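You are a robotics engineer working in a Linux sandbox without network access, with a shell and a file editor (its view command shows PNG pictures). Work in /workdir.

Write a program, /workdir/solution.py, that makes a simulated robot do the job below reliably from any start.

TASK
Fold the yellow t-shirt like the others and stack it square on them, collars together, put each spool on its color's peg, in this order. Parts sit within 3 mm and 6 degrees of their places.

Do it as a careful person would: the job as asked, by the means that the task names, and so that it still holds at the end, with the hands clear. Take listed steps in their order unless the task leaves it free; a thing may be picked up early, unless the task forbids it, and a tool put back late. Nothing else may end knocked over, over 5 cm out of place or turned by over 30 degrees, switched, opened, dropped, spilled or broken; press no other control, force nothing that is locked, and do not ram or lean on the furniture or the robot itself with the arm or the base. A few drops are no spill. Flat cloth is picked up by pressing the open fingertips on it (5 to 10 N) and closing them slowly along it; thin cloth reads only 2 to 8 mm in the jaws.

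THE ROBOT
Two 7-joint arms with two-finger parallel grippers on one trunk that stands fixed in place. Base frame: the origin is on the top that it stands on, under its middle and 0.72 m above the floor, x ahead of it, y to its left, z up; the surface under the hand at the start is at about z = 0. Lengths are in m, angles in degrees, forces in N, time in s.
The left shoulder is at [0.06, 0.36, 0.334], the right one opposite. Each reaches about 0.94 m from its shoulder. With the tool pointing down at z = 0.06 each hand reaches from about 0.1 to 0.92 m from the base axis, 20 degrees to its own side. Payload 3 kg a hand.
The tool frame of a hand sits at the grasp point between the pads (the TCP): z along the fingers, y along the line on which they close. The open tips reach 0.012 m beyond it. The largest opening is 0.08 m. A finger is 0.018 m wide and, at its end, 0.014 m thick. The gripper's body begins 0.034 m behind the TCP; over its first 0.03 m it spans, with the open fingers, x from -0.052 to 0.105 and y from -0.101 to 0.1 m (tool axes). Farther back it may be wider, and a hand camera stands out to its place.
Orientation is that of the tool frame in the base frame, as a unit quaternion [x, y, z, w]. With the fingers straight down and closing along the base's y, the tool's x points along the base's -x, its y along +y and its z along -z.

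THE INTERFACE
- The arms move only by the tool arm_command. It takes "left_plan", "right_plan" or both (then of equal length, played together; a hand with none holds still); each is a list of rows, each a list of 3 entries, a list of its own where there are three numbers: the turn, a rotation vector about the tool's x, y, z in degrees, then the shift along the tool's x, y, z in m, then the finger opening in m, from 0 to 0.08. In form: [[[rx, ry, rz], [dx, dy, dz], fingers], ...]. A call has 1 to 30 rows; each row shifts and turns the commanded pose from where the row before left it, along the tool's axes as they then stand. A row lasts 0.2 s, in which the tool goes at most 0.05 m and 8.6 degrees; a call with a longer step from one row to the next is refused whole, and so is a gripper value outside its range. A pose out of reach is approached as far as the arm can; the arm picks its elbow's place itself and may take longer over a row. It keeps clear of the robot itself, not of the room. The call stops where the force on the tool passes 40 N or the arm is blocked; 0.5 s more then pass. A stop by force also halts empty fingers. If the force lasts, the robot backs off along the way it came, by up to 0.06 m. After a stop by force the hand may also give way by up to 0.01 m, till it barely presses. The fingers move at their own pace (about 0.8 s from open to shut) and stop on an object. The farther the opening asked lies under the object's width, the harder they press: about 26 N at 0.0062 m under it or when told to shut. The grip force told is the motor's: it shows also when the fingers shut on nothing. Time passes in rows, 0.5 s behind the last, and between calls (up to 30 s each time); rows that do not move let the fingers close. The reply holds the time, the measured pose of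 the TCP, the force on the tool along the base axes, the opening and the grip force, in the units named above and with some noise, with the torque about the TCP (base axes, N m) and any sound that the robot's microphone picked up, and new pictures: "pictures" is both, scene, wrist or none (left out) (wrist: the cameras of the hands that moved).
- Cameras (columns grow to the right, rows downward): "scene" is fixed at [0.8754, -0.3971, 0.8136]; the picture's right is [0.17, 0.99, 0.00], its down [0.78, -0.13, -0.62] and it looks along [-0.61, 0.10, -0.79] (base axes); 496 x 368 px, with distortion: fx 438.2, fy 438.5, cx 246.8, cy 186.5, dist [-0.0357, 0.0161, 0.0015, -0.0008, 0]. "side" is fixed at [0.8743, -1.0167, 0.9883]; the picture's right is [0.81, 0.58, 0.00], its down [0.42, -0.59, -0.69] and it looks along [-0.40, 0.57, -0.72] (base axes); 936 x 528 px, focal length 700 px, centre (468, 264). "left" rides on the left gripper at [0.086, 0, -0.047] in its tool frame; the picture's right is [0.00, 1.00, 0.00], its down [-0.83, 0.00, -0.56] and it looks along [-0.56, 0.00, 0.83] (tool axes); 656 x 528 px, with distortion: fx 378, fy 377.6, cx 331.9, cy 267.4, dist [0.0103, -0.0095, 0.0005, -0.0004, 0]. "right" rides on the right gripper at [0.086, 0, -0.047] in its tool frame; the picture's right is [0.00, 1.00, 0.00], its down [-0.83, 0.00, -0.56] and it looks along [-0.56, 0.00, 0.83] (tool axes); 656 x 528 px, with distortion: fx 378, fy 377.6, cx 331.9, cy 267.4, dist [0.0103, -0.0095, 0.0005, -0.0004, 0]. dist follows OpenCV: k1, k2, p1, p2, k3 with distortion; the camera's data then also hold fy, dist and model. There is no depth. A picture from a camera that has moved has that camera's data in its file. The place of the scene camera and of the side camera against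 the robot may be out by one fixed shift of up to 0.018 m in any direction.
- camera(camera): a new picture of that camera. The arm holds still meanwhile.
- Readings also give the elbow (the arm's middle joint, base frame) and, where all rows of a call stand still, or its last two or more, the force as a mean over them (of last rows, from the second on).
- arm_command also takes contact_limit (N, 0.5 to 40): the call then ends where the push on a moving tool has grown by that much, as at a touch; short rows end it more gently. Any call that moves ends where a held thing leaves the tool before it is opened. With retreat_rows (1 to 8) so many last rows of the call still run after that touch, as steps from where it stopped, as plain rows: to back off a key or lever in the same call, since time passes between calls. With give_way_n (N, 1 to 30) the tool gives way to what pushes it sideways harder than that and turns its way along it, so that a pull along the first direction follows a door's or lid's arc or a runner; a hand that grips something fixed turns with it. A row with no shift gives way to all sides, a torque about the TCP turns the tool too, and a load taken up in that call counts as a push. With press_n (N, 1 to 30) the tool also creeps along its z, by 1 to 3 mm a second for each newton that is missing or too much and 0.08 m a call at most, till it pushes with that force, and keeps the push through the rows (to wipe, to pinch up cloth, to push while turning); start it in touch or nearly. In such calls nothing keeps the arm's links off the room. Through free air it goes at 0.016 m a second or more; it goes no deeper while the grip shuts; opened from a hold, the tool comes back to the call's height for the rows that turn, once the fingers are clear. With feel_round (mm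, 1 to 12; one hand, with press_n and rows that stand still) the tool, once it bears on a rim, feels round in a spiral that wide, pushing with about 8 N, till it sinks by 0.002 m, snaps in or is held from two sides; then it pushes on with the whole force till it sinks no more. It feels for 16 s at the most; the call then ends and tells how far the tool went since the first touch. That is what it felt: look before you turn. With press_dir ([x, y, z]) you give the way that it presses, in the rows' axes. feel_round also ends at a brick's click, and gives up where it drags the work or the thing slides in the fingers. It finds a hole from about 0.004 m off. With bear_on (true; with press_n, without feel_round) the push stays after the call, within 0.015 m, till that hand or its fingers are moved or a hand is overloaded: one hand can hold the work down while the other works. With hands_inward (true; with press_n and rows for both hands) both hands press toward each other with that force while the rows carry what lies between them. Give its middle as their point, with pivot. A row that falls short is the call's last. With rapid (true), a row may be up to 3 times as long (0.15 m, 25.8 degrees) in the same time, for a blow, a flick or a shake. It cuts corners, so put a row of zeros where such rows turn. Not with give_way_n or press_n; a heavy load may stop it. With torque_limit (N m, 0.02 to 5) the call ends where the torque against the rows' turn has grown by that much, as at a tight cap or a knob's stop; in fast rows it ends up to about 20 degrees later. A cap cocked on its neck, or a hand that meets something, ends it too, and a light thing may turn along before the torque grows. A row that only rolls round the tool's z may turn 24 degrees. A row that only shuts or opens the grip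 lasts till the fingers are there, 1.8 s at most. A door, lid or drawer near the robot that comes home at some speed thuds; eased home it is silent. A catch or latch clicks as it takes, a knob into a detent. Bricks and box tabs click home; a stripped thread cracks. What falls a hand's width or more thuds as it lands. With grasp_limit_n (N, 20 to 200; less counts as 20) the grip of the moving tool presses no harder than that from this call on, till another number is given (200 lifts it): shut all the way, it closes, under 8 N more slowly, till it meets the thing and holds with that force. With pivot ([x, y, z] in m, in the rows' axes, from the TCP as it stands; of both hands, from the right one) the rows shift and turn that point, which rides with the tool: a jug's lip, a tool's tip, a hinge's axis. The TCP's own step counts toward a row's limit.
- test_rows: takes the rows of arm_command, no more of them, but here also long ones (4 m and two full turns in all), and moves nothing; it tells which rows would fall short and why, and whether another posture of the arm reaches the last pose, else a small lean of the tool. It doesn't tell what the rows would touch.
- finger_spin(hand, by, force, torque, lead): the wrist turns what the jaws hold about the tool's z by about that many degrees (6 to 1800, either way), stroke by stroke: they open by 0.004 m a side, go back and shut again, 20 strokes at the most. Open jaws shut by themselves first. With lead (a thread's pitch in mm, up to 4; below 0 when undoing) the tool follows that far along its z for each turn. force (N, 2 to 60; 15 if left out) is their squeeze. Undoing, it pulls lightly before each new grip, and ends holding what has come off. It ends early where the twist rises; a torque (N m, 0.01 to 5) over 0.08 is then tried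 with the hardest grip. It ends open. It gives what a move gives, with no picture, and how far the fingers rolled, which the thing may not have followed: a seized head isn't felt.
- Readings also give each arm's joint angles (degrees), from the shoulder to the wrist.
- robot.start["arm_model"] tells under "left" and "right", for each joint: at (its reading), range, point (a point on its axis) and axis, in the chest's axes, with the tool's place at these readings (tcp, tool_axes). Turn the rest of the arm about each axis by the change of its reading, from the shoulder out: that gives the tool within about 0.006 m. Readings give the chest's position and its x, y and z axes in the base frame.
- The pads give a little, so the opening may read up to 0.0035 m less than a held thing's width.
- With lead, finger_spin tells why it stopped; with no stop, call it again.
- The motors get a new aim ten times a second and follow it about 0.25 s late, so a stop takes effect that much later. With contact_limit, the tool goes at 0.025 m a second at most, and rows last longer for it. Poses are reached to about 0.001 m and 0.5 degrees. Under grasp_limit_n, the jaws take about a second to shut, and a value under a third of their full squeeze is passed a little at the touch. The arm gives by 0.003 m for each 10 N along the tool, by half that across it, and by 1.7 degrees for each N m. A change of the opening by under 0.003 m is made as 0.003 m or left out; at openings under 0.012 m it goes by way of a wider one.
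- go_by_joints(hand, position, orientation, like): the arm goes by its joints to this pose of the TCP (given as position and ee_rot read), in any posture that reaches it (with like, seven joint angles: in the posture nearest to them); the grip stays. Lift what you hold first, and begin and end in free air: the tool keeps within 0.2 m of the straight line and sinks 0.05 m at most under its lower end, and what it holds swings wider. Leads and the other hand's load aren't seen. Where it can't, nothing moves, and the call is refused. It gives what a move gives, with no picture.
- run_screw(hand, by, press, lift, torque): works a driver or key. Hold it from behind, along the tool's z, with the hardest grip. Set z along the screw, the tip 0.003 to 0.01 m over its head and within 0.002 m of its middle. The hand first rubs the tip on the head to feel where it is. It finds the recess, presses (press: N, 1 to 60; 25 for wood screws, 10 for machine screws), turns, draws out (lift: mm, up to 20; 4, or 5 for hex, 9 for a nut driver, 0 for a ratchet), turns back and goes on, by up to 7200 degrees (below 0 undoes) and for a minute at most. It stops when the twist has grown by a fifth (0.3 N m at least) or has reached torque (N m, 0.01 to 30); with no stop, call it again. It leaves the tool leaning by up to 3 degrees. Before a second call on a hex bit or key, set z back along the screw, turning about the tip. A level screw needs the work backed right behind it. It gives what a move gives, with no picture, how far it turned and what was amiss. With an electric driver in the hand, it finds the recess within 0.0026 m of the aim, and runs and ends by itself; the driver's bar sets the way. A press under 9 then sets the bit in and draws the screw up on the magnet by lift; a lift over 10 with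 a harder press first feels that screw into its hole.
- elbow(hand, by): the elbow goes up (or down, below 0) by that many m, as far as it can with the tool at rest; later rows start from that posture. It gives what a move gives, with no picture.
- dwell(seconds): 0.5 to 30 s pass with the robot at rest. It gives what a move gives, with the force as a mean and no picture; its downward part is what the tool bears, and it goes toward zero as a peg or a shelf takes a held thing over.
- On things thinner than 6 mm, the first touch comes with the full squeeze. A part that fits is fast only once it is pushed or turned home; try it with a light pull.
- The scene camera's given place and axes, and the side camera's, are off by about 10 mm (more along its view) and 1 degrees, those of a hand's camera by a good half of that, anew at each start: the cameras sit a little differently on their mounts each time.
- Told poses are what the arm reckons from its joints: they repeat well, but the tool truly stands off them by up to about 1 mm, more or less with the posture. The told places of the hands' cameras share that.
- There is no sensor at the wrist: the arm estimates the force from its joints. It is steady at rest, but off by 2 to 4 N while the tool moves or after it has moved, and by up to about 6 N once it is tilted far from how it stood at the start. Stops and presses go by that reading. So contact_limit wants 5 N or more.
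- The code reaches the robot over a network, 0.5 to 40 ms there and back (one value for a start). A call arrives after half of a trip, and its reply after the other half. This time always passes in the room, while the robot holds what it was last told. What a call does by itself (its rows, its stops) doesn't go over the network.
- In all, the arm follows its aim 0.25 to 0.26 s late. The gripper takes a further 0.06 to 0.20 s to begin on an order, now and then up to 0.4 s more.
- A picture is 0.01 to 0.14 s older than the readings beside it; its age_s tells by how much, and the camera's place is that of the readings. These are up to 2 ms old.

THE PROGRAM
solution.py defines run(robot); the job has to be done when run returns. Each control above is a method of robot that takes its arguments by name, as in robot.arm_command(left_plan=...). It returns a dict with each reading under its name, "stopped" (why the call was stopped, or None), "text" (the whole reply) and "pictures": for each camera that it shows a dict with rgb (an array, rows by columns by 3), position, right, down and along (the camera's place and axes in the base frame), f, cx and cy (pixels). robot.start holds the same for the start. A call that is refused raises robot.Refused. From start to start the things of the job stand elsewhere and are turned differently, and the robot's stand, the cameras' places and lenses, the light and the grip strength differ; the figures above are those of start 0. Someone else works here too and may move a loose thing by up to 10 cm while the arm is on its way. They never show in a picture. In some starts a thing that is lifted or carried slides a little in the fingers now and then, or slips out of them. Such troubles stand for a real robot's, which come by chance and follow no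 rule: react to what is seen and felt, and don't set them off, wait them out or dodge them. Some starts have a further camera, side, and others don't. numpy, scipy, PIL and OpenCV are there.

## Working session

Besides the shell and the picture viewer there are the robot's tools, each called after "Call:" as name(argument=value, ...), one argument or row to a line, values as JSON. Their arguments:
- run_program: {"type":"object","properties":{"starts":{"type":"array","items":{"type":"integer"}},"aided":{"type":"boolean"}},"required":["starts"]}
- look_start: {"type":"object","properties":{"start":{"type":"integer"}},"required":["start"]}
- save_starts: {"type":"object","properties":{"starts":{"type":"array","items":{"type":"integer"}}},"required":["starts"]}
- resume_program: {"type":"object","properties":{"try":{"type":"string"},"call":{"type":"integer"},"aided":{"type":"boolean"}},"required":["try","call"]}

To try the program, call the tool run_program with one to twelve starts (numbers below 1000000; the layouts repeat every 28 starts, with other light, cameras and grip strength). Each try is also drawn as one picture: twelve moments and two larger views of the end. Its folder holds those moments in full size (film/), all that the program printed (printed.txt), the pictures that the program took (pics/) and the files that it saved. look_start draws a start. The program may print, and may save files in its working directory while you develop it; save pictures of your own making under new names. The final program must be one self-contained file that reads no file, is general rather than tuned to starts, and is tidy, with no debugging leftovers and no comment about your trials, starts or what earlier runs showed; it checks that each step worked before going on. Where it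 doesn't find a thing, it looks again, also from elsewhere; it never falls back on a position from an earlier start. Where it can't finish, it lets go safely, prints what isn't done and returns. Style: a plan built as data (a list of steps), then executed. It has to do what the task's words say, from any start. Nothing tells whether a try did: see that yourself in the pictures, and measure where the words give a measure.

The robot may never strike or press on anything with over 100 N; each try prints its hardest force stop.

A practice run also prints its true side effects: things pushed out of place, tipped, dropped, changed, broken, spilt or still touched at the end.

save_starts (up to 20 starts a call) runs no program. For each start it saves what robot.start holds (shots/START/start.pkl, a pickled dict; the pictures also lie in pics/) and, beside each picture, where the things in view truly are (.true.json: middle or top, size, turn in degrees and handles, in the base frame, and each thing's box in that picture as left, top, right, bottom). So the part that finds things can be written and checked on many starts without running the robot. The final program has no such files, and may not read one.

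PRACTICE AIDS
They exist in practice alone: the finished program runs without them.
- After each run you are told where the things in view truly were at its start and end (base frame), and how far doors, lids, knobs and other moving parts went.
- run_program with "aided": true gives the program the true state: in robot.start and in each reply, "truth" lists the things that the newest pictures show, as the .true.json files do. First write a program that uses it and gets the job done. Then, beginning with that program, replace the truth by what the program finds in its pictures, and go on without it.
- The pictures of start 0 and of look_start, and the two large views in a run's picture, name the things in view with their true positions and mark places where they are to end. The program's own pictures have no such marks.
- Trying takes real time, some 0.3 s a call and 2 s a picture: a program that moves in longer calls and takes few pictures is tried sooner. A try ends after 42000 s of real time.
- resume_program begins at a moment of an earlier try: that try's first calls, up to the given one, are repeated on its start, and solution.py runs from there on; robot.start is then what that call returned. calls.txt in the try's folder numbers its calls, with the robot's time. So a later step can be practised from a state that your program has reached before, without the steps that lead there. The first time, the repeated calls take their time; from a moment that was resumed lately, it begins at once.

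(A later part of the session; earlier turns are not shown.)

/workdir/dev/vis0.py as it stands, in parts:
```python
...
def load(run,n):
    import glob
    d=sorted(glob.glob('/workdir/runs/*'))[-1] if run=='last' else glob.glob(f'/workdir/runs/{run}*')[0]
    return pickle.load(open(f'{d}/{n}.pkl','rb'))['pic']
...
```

View /workdir/pics/a.png

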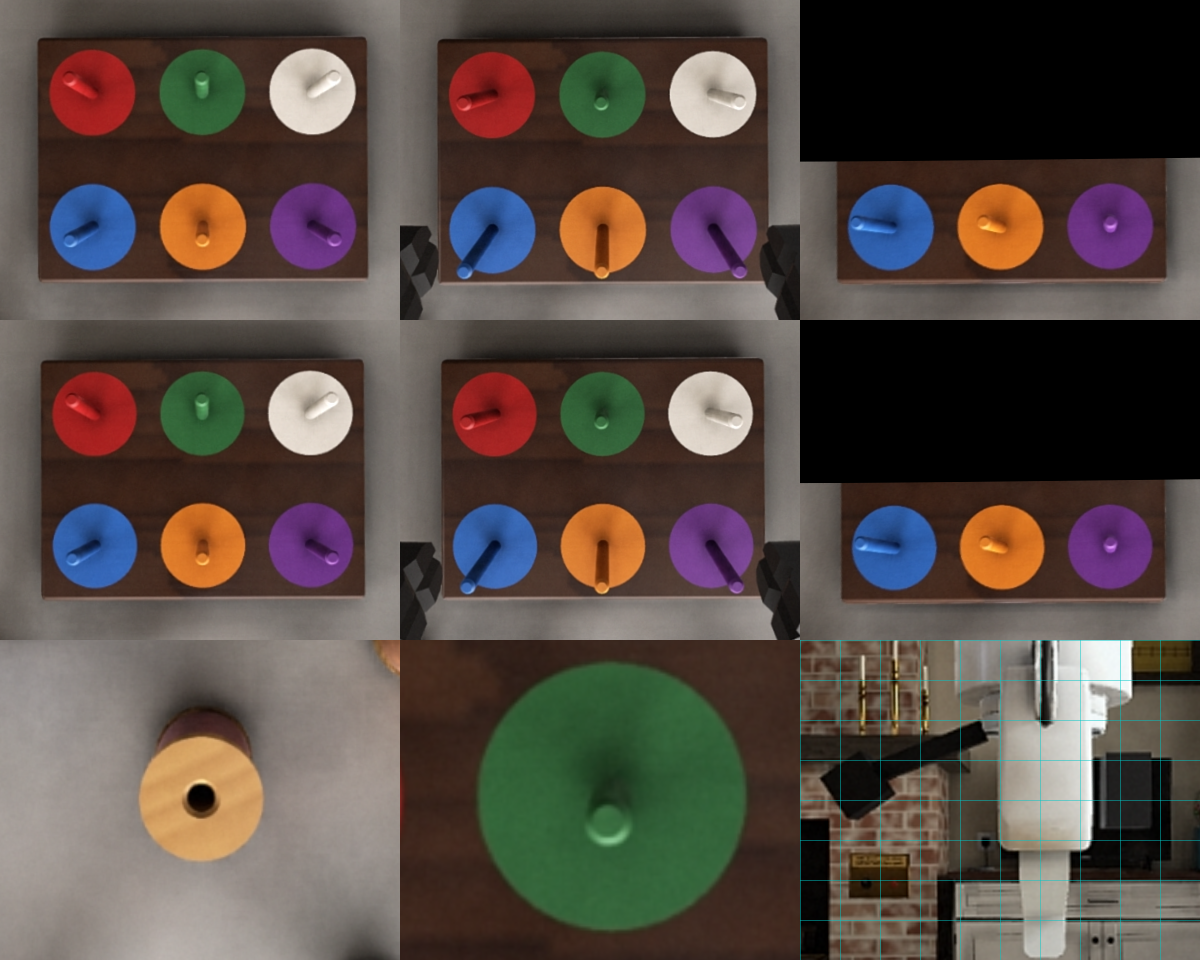

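```bash
cd /workdir; ls dev runs; cat dev/p1_base.py dev/p2_camera.py
```

```text
dev:
common.py
e1.py
e2.py
e3.py
e4.py
e5.py
ids.py
kin.py
lib0.py
mounts.pkl
p1_base.py
p2_camera.py
t_cal.py
vis0.py

runs:
003_start1
004_start1
005_start0
005_start1
006_start1
006_start3
006_start4
006_start5
007_start0
007_start10
007_start11
007_start13
007_start17
007_start18
007_start2
007_start22
007_start25
007_start3
007_start4
007_start9
"""Fold the yellow t-shirt onto the pile, then put each spool on the peg of its colour.

Lengths are in metres and angles in degrees, in the robot's base frame.
"""
import itertools
import math
from dataclasses import dataclass

import cv2
import numpy as np
from scipy.optimize import least_squares, linear_sum_assignment
from scipy.spatial.transform import Rotation

HANDS = ("left", "right")
UP = np.array([0.0, 0.0, 1.0])
FULL_OPENING = 0.08
TIP = 0.012                                     # the fingertips' reach beyond the TCP
LENS_PLACE = np.array([0.086, 0.0, -0.047])     # the hand camera, in the tool frame
LENS_AXIS = np.array([-0.56, 0.0, 0.83])


class StepFailed(Exception):
    """A step could not be completed."""


def down(yaw=0.0, pitch=0.0, roll=0.0):
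    """Fingers down, leaning by pitch toward -x and by roll toward +y, then turned by yaw."""
    lean = Rotation.from_euler("yxz", [pitch, roll, yaw], degrees=True)
    return lean * Rotation.from_quat([0, 1, 0, 0])


def heading(angle):
    """The level unit vector at this angle from the x axis."""
    return np.array([math.cos(math.radians(angle)), math.sin(math.radians(angle)), 0.0])


def at_height(point, z):
    return np.array([point[0], point[1], z])


def distance(a, b):
    """The level distance between two points."""
    return math.hypot(a[0] - b[0], a[1] - b[1])


@dataclass
class Frame:
    """A level frame: s runs along its heading and t to the left of that."""
    origin: np.ndarray
    angle: float

    def point(self, s, t, z=0.0):
        return at_height(self.origin, z) + s * heading(self.angle) + t * heading(self.angle + 90)

    def local(self, points):
        axes = np.array([heading(self.angle)[:2], heading(self.angle + 90)[:2]])
        return (np.asarray(points)[..., :2] - self.origin[:2]) @ axes.T


@dataclass
class Pose:
    """A hand's TCP, orientation and opening; None stands for 'as it is'."""
    position: np.ndarray = None
    rotation: Rotation = None
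    opening: float = None


# ---------------------------------------------------------------- pictures

class View:
    """One picture of a hand camera, with its geometry corrected for the camera's true mount."""

    def __init__(self, picture, hand, mount):
        self.picture, self.hand, self.rgb = picture, hand, picture["rgb"]
        told = Rotation.from_matrix(np.column_stack([picture[k] for k in ("right", "down", "along")]))
        self.position = np.asarray(picture["position"]) + told.apply(mount[:3])
        self.axes = (told * Rotation.from_rotvec(mount[3:])).as_matrix()
        self.matrix = np.array([[picture["f"], 0, picture["cx"]],
                                [0, picture.get("fy", picture["f"]), picture["cy"]], [0, 0, 1.0]])
        self.dist = np.asarray(picture.get("dist", np.zeros(5)), float)

    def remounted(self, mount):
        return View(self.picture, self.hand, mount)

    def project(self, points):
        """The pixels of points; those behind the camera or far out of its view land outside the picture."""
        local = (np.asarray(points, float) - self.position) @ self.axes
        depth = np.maximum(local[..., 2], 1e-4)
        x, y = np.clip(local[..., 0] / depth, -1.3, 1.3), np.clip(local[..., 1] / depth, -1.3, 1.3)
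        k1, k2, p1, p2, k3 = self.dist
        r2 = x * x + y * y
        radial = 1 + r2 * (k1 + r2 * (k2 + r2 * k3))
        u = x * radial + 2 * p1 * x * y + p2 * (r2 + 2 * x * x)
        v = y * radial + p1 * (r2 + 2 * y * y) + 2 * p2 * x * y
        return np.stack([u, v], -1) * np.diag(self.matrix)[:2] + self.matrix[:2, 2]

    def rays(self, pixels):
        flat = cv2.undistortPoints(np.asarray(pixels, float).reshape(-1, 1, 2), self.matrix, self.dist)[:, 0]
        return np.column_stack([flat, np.ones(len(flat))]) @ self.axes.T

    def ground(self, pixels, z):
        """Where the pixels' rays meet the level plane at height z."""
        rays = self.rays(pixels)
        return self.position + rays * ((z - self.position[2]) / rays[:, 2:])

    def clear(self):
        """The pixels that the fingers do not hide."""
        mask = np.full(self.rgb.shape[:2], 255, np.uint8)
        for side in (-1, 1):
            inner = self.hand.opening / 2 - 0.002
            corners = [(x, side * (inner + y), z) for x in (-0.011, 0.011)
                       for y, z in ((0, 0.013), (0.018, 0.013), (0, -0.012), (0.008, -0.035), (0.04, -0.035))]
            pixels = self.project(self.hand.position + self.hand.rotation.apply(corners))
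            cv2.fillConvexPoly(mask, cv2.convexHull(pixels.astype(np.int32)), 0)
        return cv2.erode(mask, np.ones((13, 13), np.uint8))


class Plan:
    """A view redrawn from above on the level plane at height z: rows run along x and columns along y."""

    def __init__(self, view, centre, size, z, cell=0.001):
        self.cell, self.z = cell, z
        self.corner = np.asarray(centre[:2], float) - np.asarray(size) / 2
        rows, columns = np.mgrid[:round(size[0] / cell), :round(size[1] / cell)]
        maps = view.project(self.points(np.stack([columns, rows], -1))).astype(np.float32)
        self.rgb = cv2.remap(view.rgb, maps, None, cv2.INTER_LINEAR)
        self.seen = cv2.remap(view.clear(), maps, None, cv2.INTER_LINEAR) == 255
        self.hsv = cv2.cvtColor(cv2.GaussianBlur(self.rgb, (0, 0), 0.8), cv2.COLOR_RGB2HSV)

    def points(self, cells):
        """The places of cells, each given as column and row."""
        xy = self.corner + np.asarray(cells, float)[..., ::-1] * self.cell
        return np.concatenate([xy, np.full(xy.shape[:-1] + (1,), self.z)], -1)

    def cells(self, points):
        return ((np.asarray(points)[..., :2] - self.corner) / self.cell)[..., ::-1]


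def disc(radius):
    return cv2.getStructuringElement(cv2.MORPH_ELLIPSE, (2 * radius + 1, 2 * radius + 1))


def contours_of(mask):
    found = cv2.findContours(mask.astype(np.uint8), cv2.RETR_EXTERNAL, cv2.CHAIN_APPROX_NONE)[0]
    return sorted(found, key=cv2.contourArea, reverse=True)


def filled(contour, shape):
    return cv2.drawContours(np.zeros(shape[:2], np.uint8), [contour], -1, 1, -1) > 0


def is_yellow(hsv):
    return (hsv[..., 0] >= 14) & (hsv[..., 0] <= 33) & (hsv[..., 1] > 125) & (hsv[..., 2] > 55)


def weave(plan):
    """The fine texture of a plan, free of shading."""
    grey = cv2.cvtColor(plan.rgb, cv2.COLOR_RGB2GRAY).astype(np.float32)
    return cv2.GaussianBlur(grey, (0, 0), 1.0) / (cv2.GaussianBlur(grey, (0, 0), 6) + 1) - 1


def match_weave(first, second, centre, z, search):
    """Pairs of pixels, one in each view, that show the same spot of the yellow cloth."""
    plans = [Plan(view, centre, (0.5, 0.5), z) for view in (first, second)]
    half = 16
    usable = cv2.erode((plans[0].seen & plans[1].seen & is_yellow(plans[0].hsv)).astype(np.uint8),
                       np.ones((2 * half + 1,) * 2, np.uint8))
    a, b = map(weave, plans)
    margin, pairs = half + search, []
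    for row, column in itertools.product(range(margin, 500 - margin, 20), repeat=2):
        if not usable[row, column]:
            continue
        score = cv2.matchTemplate(b[row - margin:row + margin + 1, column - margin:column + margin + 1],
                                  a[row - half:row + half + 1, column - half:column + half + 1],
                                  cv2.TM_CCOEFF_NORMED)
        _, best, _, (j, i) = cv2.minMaxLoc(score)
        if best > 0.5 and 0 < i < 2 * search and 0 < j < 2 * search:
            peak = [(p - n) / (2 * (p + n - 2 * best) - 1e-9)
                    for p, n in ((score[i, j - 1], score[i, j + 1]), (score[i - 1, j], score[i + 1, j]))]
            pairs.append([(column, row), (column + j - search + peak[0], row + i - search + peak[1])])
    spots = plans[0].points(np.reshape(pairs, (-1, 2, 2)))
    return first.project(spots[:, 0]), second.project(spots[:, 1])


def fit_mount(views, centre, z):
    """The camera's shift and turn on its mount that make its views of flat cloth agree, and their misfit."""
    mount, misfit = np.zeros(6), math.inf
    for search in (32, 5):
        now = [view.remounted(mount) for view in views]
        matches = [(i, j, *match_weave(now[i], now[j], centre, z, search))
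                   for i, j in itertools.combinations(range(len(views)), 2)]
        matches = [match for match in matches if len(match[2]) >= 8]
        if len(matches) < len(views):
            return mount, math.inf

        def gaps(guess):
            trial = [view.remounted(guess) for view in views]
            apart = [(trial[i].ground(p, z) - trial[j].ground(q, z))[:, :2].ravel() for i, j, p, q in matches]
            return np.concatenate(apart + [guess * 0.02])

        fit = least_squares(gaps, mount, loss="soft_l1", f_scale=0.0005, x_scale=0.01)
        mount, misfit = fit.x, np.median(np.abs(fit.fun))
    return mount, misfit
```

```bash
cd /workdir; cat dev/lib0.py dev/e4.py dev/e5.py dev/common.py dev/kin.py dev/vis0.py mont.py truth.py
```

```text
import math, pickle
import numpy as np
import cv2
from scipy.spatial.transform import Rotation as Rot

HANDS = ("left", "right")
DOWN = Rot.from_quat([0, 1, 0, 0])

def down(yaw=0.0, pitch=0.0, roll=0.0):
    return Rot.from_euler("z", yaw, degrees=True) * Rot.from_euler("yx", [pitch, roll], degrees=True) * DOWN

class Rig:
    def __init__(self, robot):
        self.robot = robot
        self.last = robot.start
        self.gap = {h: float(robot.start[h + "_finger_gap"]) for h in HANDS}
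        self.n = 0
    def pos(self, h): return np.array(self.last[h + "_position"], float)
    def rot(self, h): return Rot.from_quat(self.last[h + "_ee_rot"])
    def force(self, h): return np.array(self.last[h + "_ft_force"], float)
    def opening(self, h): return self.last[h + "_finger_gap"]
    def send(self, **kw):
        self.last = self.robot.arm_command(**kw)
        if self.last["stopped"]: print("STOPPED", self.last["stopped"])
        return self.last
    def rows(self, paths, step=0.04, turn=8.0):
        """paths: hand -> list of (pos, rot, gap)"""
        cur = {h: (self.pos(h), self.rot(h), self.gap[h]) for h in paths}
        out = {h: [] for h in paths}
        for k in range(max(len(p) for p in paths.values())):
            goal = {}
            for h, p in paths.items():
                w = list(p[min(k, len(p) - 1)]) + [None] * 2
                goal[h] = (cur[h][0] if w[0] is None else np.array(w[0], float), cur[h][1] if w[1] is None else w[1], cur[h][2] if w[2] is None else w[2])
            n = 1
            for h in paths:
                n = max(n, math.ceil(np.linalg.norm(goal[h][0] - cur[h][0]) / step - 1e-6), math.ceil(math.degrees((cur[h][1].inv() * goal[h][1]).magnitude()) / turn - 1e-6))
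            for h in paths:
                p, r, g = cur[h]
                rv = (r.inv() * goal[h][1]).as_rotvec() / n
                dp = (goal[h][0] - p) / n
                for i in range(n):
                    ri = r * Rot.from_rotvec(rv * i)
                    out[h].append([np.degrees(rv).tolist(), ri.inv().apply(dp).tolist(), float(g + (goal[h][2] - g) * (i + 1) / n)])
            cur = goal
        return out
    def move(self, step=0.04, turn=8.0, opts={}, pictures=None, **paths):
        rows = self.rows(paths, step, turn)
        n = len(next(iter(rows.values())))
        for a in range(0, n, 30):
            kw = {h + "_plan": rows[h][a:a + 30] for h in rows}
            if pictures and a + 30 >= n: kw["pictures"] = pictures
            for h in rows: self.gap[h] = rows[h][a:a + 30][-1][2]
            r = self.send(**kw, **opts)
            if r["stopped"]: break
        return r
    def show(self, tag=""):
        print(tag, "t=%.1f" % self.last["clock"], *["%s p=%s F=%s gap=%.4f g=%.0f |" % (h[0], self.pos(h).round(4), self.force(h).round(1), self.opening(h), self.last[h + "_grip_force"]) for h in HANDS])
    def snap(self, cam, name):
        r = self.robot.camera(camera=cam)
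        pic = r["pictures"][cam]
        pickle.dump(dict(pic=pic, last={k: v for k, v in self.last.items() if k != "pictures"}, truth=r.get("truth")), open(name + ".pkl", "wb"))
        return pic
    def still(self, hands, gaps, **opts):
        kw = {h + "_plan": [[[0, 0, 0], [0, 0, 0], float(x)] for x in gaps] for h in hands}
        for h in hands: self.gap[h] = float(gaps[-1])
        return self.send(**kw, **opts)
    def note(self):
        for l in self.last["text"].split("\n"):
            k = l.split(":")[0]
            if not any(k.endswith(s) for s in ("clock", "position", "ee_rot", "ft_force", "ft_torque", "finger_gap", "grip_force", "elbow", "axes", "z of")): print("    ", l[:300])
def thing(r, name):
    return [t for t in r["truth"] if t["name"] == name][0]
def tip(p, r):
    return np.array(p, float) - r.apply([0, 0, 0.012])
def W(p, r, gap=None): return (tip(p, r), r, gap)
def pinch(g, w, shift, n=8, press=7):
    g.still(HANDS, [w] * 5, press_n=press); g.show("pressed")
    kw = {}
    for h in HANDS:
        d = g.rot(h).inv().apply(np.array(shift, float) / n + [0, 0, 1e-5])
        kw[h + "_plan"] = [[[0, 0, 0], d.tolist(), float(w * (1 - (i + 1) / n))] for i in range(n)] + [[[0, 0, 0], [0, 0, 0], 0.0]]
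        g.gap[h] = 0.0
    g.send(**kw, press_n=press); g.show("pinched")
VAR = {1: dict(w=0.04, bite=0.025, fix=1, roll=25, sweep=0.02), 3: dict(w=0.032, bite=0.017, fix=1, roll=25, sweep=0.02),
       4: dict(w=0.04, bite=0.035, fix=0, roll=0, sweep=0.06), 5: dict(w=0.05, bite=0.025, fix=1, roll=40, sweep=0.03)}
def run(robot):
    g = Rig(robot)
    V = VAR[start_id(robot)]; print(V)
    def mv(tag, **kw):
        r = g.move(**kw)
        if "out of reach" in r["text"]: g.show(tag); g.note()
    def top(name):
        mv("top", left=[([0.39, -0.03, 0.36], down(0, 25))], right=[([0.5, -0.3, 0.2], down(0, 0))])
        g.snap("left", name)
    yc = thing(robot.start, "yellow t-shirt")["centre"][1]
    mv("look", left=[([0.45, 0.28, 0.28], down(0, 25))], right=[([0.55, -0.1, 0.15], down(0, 0))])
    pile = thing(robot.camera(camera="left"), "folded blue t-shirt")
    w, b, roll = V["w"], V["bite"], V["roll"]
    zr = 0.015 + max(0, 0.1 * math.sin(math.radians(roll)) - 0.046 * math.cos(math.radians(roll)))
    yf = yc + 0.09
    N, F = 0.268, 0.565
    ln, lf = 0.245 - 0.09 - b, 0.1665 - 0.09 - b
    mv("pre1", left=[W([N, yf + ln + w / 2, 0.1], down(0, 20), w), W([N, yf + ln + w / 2, 0.005], down(0, 15), w)],
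       right=[W([F, yf + lf + w / 2, 0.1], down(), w), W([F, yf + lf + w / 2, 0.005], down(), w)])
    pinch(g, w, [0, -w / 2 * V["fix"], 0])
    if not V["fix"]: yf += w / 2
    g.snap("left", "p1l"); g.snap("right", "p1r")
    mv("fold1", step=0.025, left=[W([N, yf + ln * 0.55, ln * 0.6], down(0, 15)), W([N, yf, ln * 0.95], down(0, 15, roll / 2)), W([N, yf - ln * 0.6, ln * 0.55], down(0, 10, roll)), W([N, yf - ln + 0.012, zr], down(0, 10, roll))],
       right=[W([F, yf + lf * 0.55, lf * 0.6], down()), W([F, yf, lf * 0.95], down(0, 0, roll / 2)), W([F, yf - lf * 0.6, max(zr, lf * 0.6)], down(0, 0, roll)), W([F, yf - lf + 0.012, zr], down(0, 0, roll))])
    g.show("folded")
    g.snap("left", "f1l"); g.snap("right", "f1r")
    def release(d, up=0.08, gap=0.03):
        g.still(HANDS, [gap])
        mv("rel", step=0.025, **{h: [(g.pos(h) + np.array(d) + [0, 0, abs(np.linalg.norm(d)) * math.tan(math.radians(90 - roll)) * 0.3 if roll else 0], None), (g.pos(h) + np.array(d) + [0, 0, up], None)] for h in HANDS})
    release([0, -V["sweep"], 0])
    top("t1")
    N, F = 0.21, 0.555
    b2 = b + 0.005; w = w + 0.01
    y = yf - b2 + w / 2
    mv("pre2", left=[W([N, y, 0.08], down(0, 15), w), W([N, y, 0.01], down(0, 10), w)], right=[W([F, y, 0.08], down(), w), W([F, y, 0.01], down(), w)])
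    pinch(g, w, [0, -w / 2 * V["fix"], 0])
    g.snap("left", "p2l"); g.snap("right", "p2r")
    yF = 0.065; l = 0.18 - b2
    def pair(y, z, p, r): return W([N, y, z], down(0, p, r)), W([F, y, z], down(0, 0, r))
    def mv2(tag, pts, step=0.03):
        L, R = zip(*[pair(*p) for p in pts]); mv(tag, step=step, left=list(L), right=list(R))
    mv2("drag", [(y + 0.01, 0.05, 15, 0), (yF + 0.06, 0.135, 25, 0)])
    g.snap("left", "d2l"); g.snap("right", "d2r"); g.snap("side", "d2s")
    mv2("fold2", [(yF, l * 0.97, 15, 0), (yF - 0.6 * l, 0.55 * l, 10, roll), (yF - l + 0.012, zr, 10, roll)])
    g.show("folded")
    g.snap("left", "f2l"); g.snap("right", "f2r")
    release([0, -V["sweep"], 0])
    top("t2")
    ys, a, w = yF - 0.092, 0.066, 0.05
    X = 0.372
    mv("pre3", left=[W([0.36, 0.16, 0.15], down(-90, -10), w), W([X, ys + a, 0.06], down(-90, -10), w), W([X, ys + a, 0.014], down(-90, -10), w)], right=[W([0.42, -0.2, 0.15], down(90, -5), w), W([X, ys - a, 0.06], down(90, -5), w), W([X, ys - a, 0.014], down(90, -5), w)])
    pinch(g, w, [0, 0, 0])
    g.snap("left", "p3l"); g.snap("right", "p3r")
    mv("lift3", step=0.03, left=[W([X, ys + a, 0.28], down(-90, -10), 0)], right=[W([X, ys - a, 0.28], down(90, -10), 0)])
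    g.snap("side", "l3s"); g.snap("scene", "l3c")
    th = pile["yaw"] - 90
    c = np.array(pile["centre"]); u = np.array([math.cos(math.radians(th)), math.sin(math.radians(th)), 0]); v = np.array([-u[1], u[0], 0]); c[2] = 0
    def both(tag, pts, step=0.03): mv(tag, step=step, left=[W(c + s * u + a * v + [0, 0, z], down(th - 90, pl), 0) for s, z, pl, pr in pts], right=[W(c + s * u - a * v + [0, 0, z], down(th + 90, pr), 0) for s, z, pl, pr in pts])
    both("over", [(-0.105, 0.28, -10, -20)])
    g.snap("side", "o3s")
    both("lay", [(-0.10, 0.24, -10, -20), (0.0, 0.165, -10, -25), (0.09, 0.06, -5, -30)], 0.025)
    g.snap("side", "f3s")
    roll = 0
    release(u * 0.02)
    mv("top", left=[([c[0], c[1], 0.28], down(0, 25))], right=[([0.5, -0.1, 0.2], down(0, 0))])
    g.snap("left", "t3"); g.snap("side", "t3s")
def thing(r, name):
    return [t for t in r["truth"] if t["name"] == name][0]
def aim(target, dist, r):
    along = r.apply([-0.56, 0, 0.83])
    return np.array(target) - dist * along - r.apply([0.086, 0, -0.047]), r
def run(robot):
    g = Rig(robot)
    def mv(tag, **kw):
        r = g.move(step=0.048, **kw)
        if "out of reach" in r["text"] or r["stopped"]: print(tag, [l[:150] for l in r["text"].split("\n") if "reach" in l])
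    def snap(h, n):
        g.last = robot.dwell(seconds=0.5); g.snap(h, n)
    yc = thing(robot.start, "yellow t-shirt")["centre"][1]
    C = [0.40, yc, 0.0]
    mv("a", left=[([0.42, -0.05, 0.45], down(0, 25))], right=[([0.47, -0.5, 0.33], down(0, 25))])
    snap("left", "cl0"); snap("right", "sp0")
    for i, (yaw, pitch, d) in enumerate([(35, 20, 0.27), (0, 0, 0.24), (-80, 15, 0.25)]):
        mv("cl", left=[aim(C, d, down(yaw, pitch))]); snap("left", f"cl{i + 1}")
    mv("pile", left=[([0.46, 0.28, 0.33], down(0, 25))], right=[([0.42, yc - 0.1, 0.30], down(0, 25))])
    snap("left", "pile0")
    r = robot.camera(camera="left"); p = thing(r, "folded blue t-shirt")["centre"]
    mv("pile", left=[aim([p[0] + 0.02, p[1], 0.04], 0.28, down(0, 34))], right=[aim(C, 0.4, down(0, 25))]); snap("left", "pile1"); snap("right", "cr0")
    for i, (yaw, pitch, d) in enumerate([(80, 15, 0.25), (0, 0, 0.24), (-35, 20, 0.27)]):
        mv("cr", right=[aim(C, d, down(yaw, pitch))]); snap("right", f"cr{i + 1}")
    yb = yc - 0.385
    mv("sp", right=[([0.40, yb + 0.05, 0.22], down(0, 10))], left=[([0.45, 0.2, 0.2], down(0, 0))]); snap("right", "sp1")
    mv("sp", right=[([0.47, yb, 0.30], down(0, 25))]); snap("right", "sp2")
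    T = [t for t in robot.camera(camera="right")["truth"] if "darning" in t["name"]]
    for i, t in enumerate(T[start_id(robot) % 3::3]):
        mv("near", right=[(np.array(t["centre"]) + [0, 0, 0.09], down(0, 30))]); snap("right", f"near{i}")
    mv("b", right=[([0.33, yb, 0.15], down(0, 30))]); snap("right", "board0")
    mv("b", right=[([0.28, yb, 0.12], down(0, 30))]); snap("right", "board1")
    if start_id(robot) == 0:
        mv("h", right=[([0.45, -0.2, 0.2], down(0, 0))])
        mv("h", right=[([0.45, -0.15, 0.2], down(90, -56))], left=[([0.45, 0.15, 0.12], down(0, 0))]); snap("right", "hand")
import pickle,glob,time,sys,os
for f in sorted(glob.glob('/workdir/dev/p[0-9]_*.py')): exec(open(f).read())
from vis0 import sheet
M=pickle.load(open('/workdir/dev/mounts.pkl','rb'))
S7=[0,2,3,4,9,11,13,18,22,25]
def raw(s,n,run='007'): return pickle.load(open(f'/workdir/runs/{run}_start{s}/{n}.pkl','rb'))
def view(s,n,h,run='007'):
    d=raw(s,n,run); l=d['last']
    return View(d['pic'],Pose(np.array(l[h+'_position']),Rotation.from_quat(l[h+'_ee_rot']),l[h+'_finger_gap']),M.get((s,h),np.zeros(6)))
def tr(s,n,key,run='007'): return [t for t in raw(s,n,run)['truth'] if key in t['name']]
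import numpy as np, pickle
from scipy.spatial.transform import Rotation as Rot
from scipy.optimize import least_squares
class Kin:
    def __init__(self, m, chest=(0,0,0.334)):
        self.at=np.array(m['at']); self.range=np.array(m['range'])
        self.pt=np.array(m['point'])+chest; self.ax=np.array(m['axis']); self.ax/=np.linalg.norm(self.ax,axis=1)[:,None]
        self.tcp=np.array(m['tcp'])+chest; self.R=Rot.from_matrix(np.array(m['tool_axes']).T).as_matrix()
    def fk(self,q):
        R=np.eye(3); t=np.zeros(3); pts=[];axs=[]
        Rs=Rot.from_rotvec(self.ax*np.radians(np.array(q)-self.at)[:,None]).as_matrix()
        for i in range(7):
            pts.append(R@self.pt[i]+t); axs.append(R@self.ax[i])
            t=t+R@(self.pt[i]-Rs[i]@self.pt[i]); R=R@Rs[i]
        return R@self.tcp+t,R@self.R,np.array(pts),np.array(axs)
    def ik(self,p,r,q0,w=1e-4):
        Rm=r.as_matrix()
        def f(q):
            t,R,_,_=self.fk(q)
            return np.r_[(t-p)*10,Rot.from_matrix(R@Rm.T).as_rotvec()*3,w*(q-q0)]
        s=least_squares(f,np.clip(q0,self.range[:,0]+2.1,self.range[:,1]-2.1),bounds=(self.range[:,0]+2,self.range[:,1]-2))
        return s.x,np.linalg.norm(s.fun[:6])
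if __name__=='__main__':
    st=pickle.load(open('/workdir/shots/1/start.pkl','rb'))
    K={h:Kin(st['arm_model'][h]) for h in('left','right')}
    print(K['left'].fk([155.8, -46.5, -98.7, 126.5, -22.3, 64.9, 73.9])[0])
    print(K['right'].fk([-74.3, -85.5, 79.6, 173.9, 76.4, 87.5, -68.0])[0])
    print(K['right'].fk([0,0,0,90,0,90,0])[:3])
    print(K['left'].fk([0,0,0,90,0,90,0])[:3])
    from lib0 import down
    for p in [(0.25,-0.386,0.06),(0.25,-0.386,0.12),(0.25,-0.44,0.12),(0.25,-0.494,0.12),(0.31,-0.386,0.06),(0.31,-0.386,0.12)]:
        for pitch in(0,10,20,30):
            q,e=K['right'].ik(np.array(p),down(0,pitch),np.array([0,0,0,150,0,60,0.]))
            print(p,pitch,q.round(),round(e,3))
import numpy as np, cv2, pickle
def project(pic, P):
    d = np.asarray(P, float) - pic["position"]
    z = d @ pic["along"]; x = d @ pic["right"] / z; y = d @ pic["down"] / z
    if "dist" in pic:
        k1, k2, p1, p2, k3 = pic["dist"]; r2 = x * x + y * y
        s = 1 + r2 * (k1 + r2 * (k2 + r2 * k3))
        x, y = x * s + 2 * p1 * x * y + p2 * (r2 + 2 * x * x), y * s + p1 * (r2 + 2 * y * y) + 2 * p2 * x * y
    return np.stack([pic["f"] * x + pic["cx"], pic.get("fy", pic["f"]) * y + pic["cy"]], -1)
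def ortho(pic, x0, x1, y0, y1, z, res=0.001, grid=0.05):
    X, Y = np.meshgrid(np.arange(x0, x1, res), np.arange(y0, y1, res), indexing="ij")
    uv = project(pic, np.stack([X, Y, np.full_like(X, z)], -1)).astype(np.float32)
    im = cv2.remap(pic["rgb"], uv[..., 0], uv[..., 1], cv2.INTER_CUBIC)
    if grid:
        o=im.copy()
        for x in np.arange(np.ceil(x0 / grid) * grid, x1, grid):
            r = int(round((x - x0) / res)); cv2.line(o, (0, r), (im.shape[1], r), (0, 255, 255), 1); cv2.putText(im, "%.2f" % x, (2, r - 2), 0, 0.4, (255, 255, 255), 1)
        for y in np.arange(np.ceil(y0 / grid) * grid, y1, grid):
            c = int(round((y - y0) / res)); cv2.line(o, (c, 0), (c, im.shape[0]), (0, 255, 255), 1); cv2.putText(im, "%.2f" % y, (c + 2, 12), 0, 0.4, (255, 255, 255), 1)
        im=cv2.addWeighted(im,0.7,o,0.3,0)
    return im
def load(run,n):
    import glob
    d=sorted(glob.glob('/workdir/runs/*'))[-1] if run=='last' else glob.glob(f'/workdir/runs/{run}*')[0]
    return pickle.load(open(f'{d}/{n}.pkl','rb'))['pic']
def sheet(ims,path='/workdir/pics/a.png',maxw=2000):
    w=max(i.shape[1] for i in ims);h=max(i.shape[0] for i in ims)
    c=min(len(ims),max(1,maxw//w)); r=-(-len(ims)//c)
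    W=np.zeros((h*r,w*c,3),np.uint8)
    for i,im in enumerate(ims): W[(i//c)*h:(i//c)*h+im.shape[0],(i%c)*w:(i%c)*w+im.shape[1]]=im
    cv2.imwrite(path,W[...,::-1])
import sys,pickle,glob
from PIL import Image
import numpy as np
run=sys.argv[1]
if run=='last': run=sorted(glob.glob('/workdir/runs/*'))[-1]
else: run=glob.glob(f'/workdir/runs/{run}*')[0]
names=sys.argv[2:]
sc=1.0
if names[0].startswith('x'): sc=float(names.pop(0)[1:])
ims=[]
for n in names:
    flip=n.endswith('^'); n=n.rstrip('^')
    im=Image.open(f'{run}/{n}').convert('RGB') if n.endswith('png') or n.endswith('jpg') else Image.fromarray(pickle.load(open(f'{run}/{n}.pkl','rb'))['pic']['rgb'])
    if flip: im=im.rotate(180)
    ims.append(im.resize((int(im.width*sc),int(im.height*sc)),Image.LANCZOS))
w=max(i.width for i in ims);h=max(i.height for i in ims)
c=min(len(ims),max(1,2000//w)); r=-(-len(ims)//c)
W=Image.new('RGB',(w*c,h*r))
for i,im in enumerate(ims): W.paste(im,((i%c)*w,(i//c)*h))
W.save('/workdir/pics/a.png')
import json,glob,sys
def truth(s):
    d={}
    for f in glob.glob(f'/workdir/shots/{s}/pics/*.true.json'):
        for t in json.load(open(f))['things']:
            d[t['name']]=t
    return d
if __name__=='__main__':
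    import pickle
    for s in map(int,sys.argv[1:]):
        d=truth(s)
        st=pickle.load(open(f'/workdir/shots/{s}/start.pkl','rb'))
        print('---',s,list(st['pictures']),st['left_position'],st['right_position'],st['chest position'],st['pictures']['scene']['position'])
        for n,t in d.items():
            if 'corners' in t: print('  ',n,t['centre'],t['own_corners'],t['neck'])
            else: print('  ',n,t['centre'],t.get('size'),t.get('yaw'))
```

```bash
cd /workdir; python -c "
import json
print(json.dumps(json.load(open('shots/0/pics/000_side.true.json')))[:5000])
"; python mont.py 006_start5 x0.7 t1^ t2^ t3^ d2l d2r l3s; ls runs/006_start5 runs/006_start5/film
```

```text
{"time_s": 0.0, "things": [{"name": "yellow t-shirt", "centre": [0.356, -0.155, 0.002], "corners": [[0.241, 0.097, 0.003], [0.241, -0.407, 0.003], [0.588, -0.321, 0.002], [0.587, 0.012, 0.002]], "top_z": 0.008, "own_corners": [[0.587, 0.012, 0.002], [0.588, -0.321, 0.002], [0.241, -0.407, 0.003], [0.241, 0.097, 0.003]], "lies_open": 1.0, "neck": [0.153, -0.155, 0.002], "box": [388, 167, 654, 359]}, {"name": "red darning spool", "centre": [0.464, -0.394, 0.022], "size": [0.031, 0.031, 0.044], "yaw": 51.0, "tilt": 0, "foot_top_z": [0.0, 0.044], "box": [481, 332, 500, 362]}, {"name": "green darning spool", "centre": [0.381, -0.367, 0.022], "size": [0.031, 0.031, 0.044], "yaw": 131.0, "tilt": 0, "foot_top_z": [0.0, 0.044], "box": [452, 301, 469, 330]}, {"name": "white darning spool", "centre": [0.436, -0.514, 0.022], "size": [0.031, 0.031, 0.044], "yaw": 121.0, "tilt": 0, "foot_top_z": [0.0, 0.044], "box": [426, 371, 446, 401]}, {"name": "blue darning spool", "centre": [0.53, -0.477, 0.022], "size": [0.031, 0.031, 0.044], "yaw": -44.0, "tilt": 0, "foot_top_z": [0.0, 0.044], "box": [486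, 383, 505, 414]}, {"name": "orange darning spool", "centre": [0.394, -0.683, 0.022], "size": [0.031, 0.031, 0.044], "yaw": -78.0, "tilt": 0, "foot_top_z": [0.0, 0.044], "box": [336, 431, 360, 464]}, {"name": "purple darning spool", "centre": [0.517, -0.661, 0.022], "size": [0.031, 0.031, 0.044], "yaw": -88.0, "tilt": 0, "foot_top_z": [0.0, 0.044], "box": [408, 463, 430, 496]}, {"name": "spool peg board", "centre": [0.28, -0.54, 0.029], "size": [0.164, 0.122, 0.057], "yaw": 90.0, "tilt": 0, "foot_top_z": [0.0, 0.057], "box": [296, 309, 412, 409]}, {"name": "folded blue t-shirt", "centre": [0.449, 0.257, 0.031], "size": [0.189, 0.229, 0.021], "yaw": 111.0, "tilt": 0, "foot_top_z": [0.021, 0.042], "box": [595, 126, 697, 184]}, {"name": "folded green t-shirt", "centre": [0.446, 0.264, 0.01], "size": [0.189, 0.229, 0.021], "yaw": 109.0, "tilt": 0, "foot_top_z": [-0.002, 0.022], "box": [596, 148, 698, 191]}]}
runs/006_start5:
calls.txt
d2l.pkl
d2r.pkl
d2s.pkl
f1l.pkl
f1r.pkl
f2l.pkl
f2r.pkl
f3s.pkl
film
film.png
l3c.pkl
l3s.pkl
o3s.pkl
p1l.pkl
p1r.pkl
p2l.pkl
p2r.pkl
p3l.pkl
p3r.pkl
pics
printed.txt
solution.py
t1.pkl
t2.pkl
t3.pkl
t3s.pkl

runs/006_start5/film:
00_0s.png
01_6s.png
02_14s.png
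03_21s.png
04_26s.png
05_33s.png
06_40s.png
07_51s.png
08_53s.png
09_59s.png
10_65s.png
11_69s.png
```

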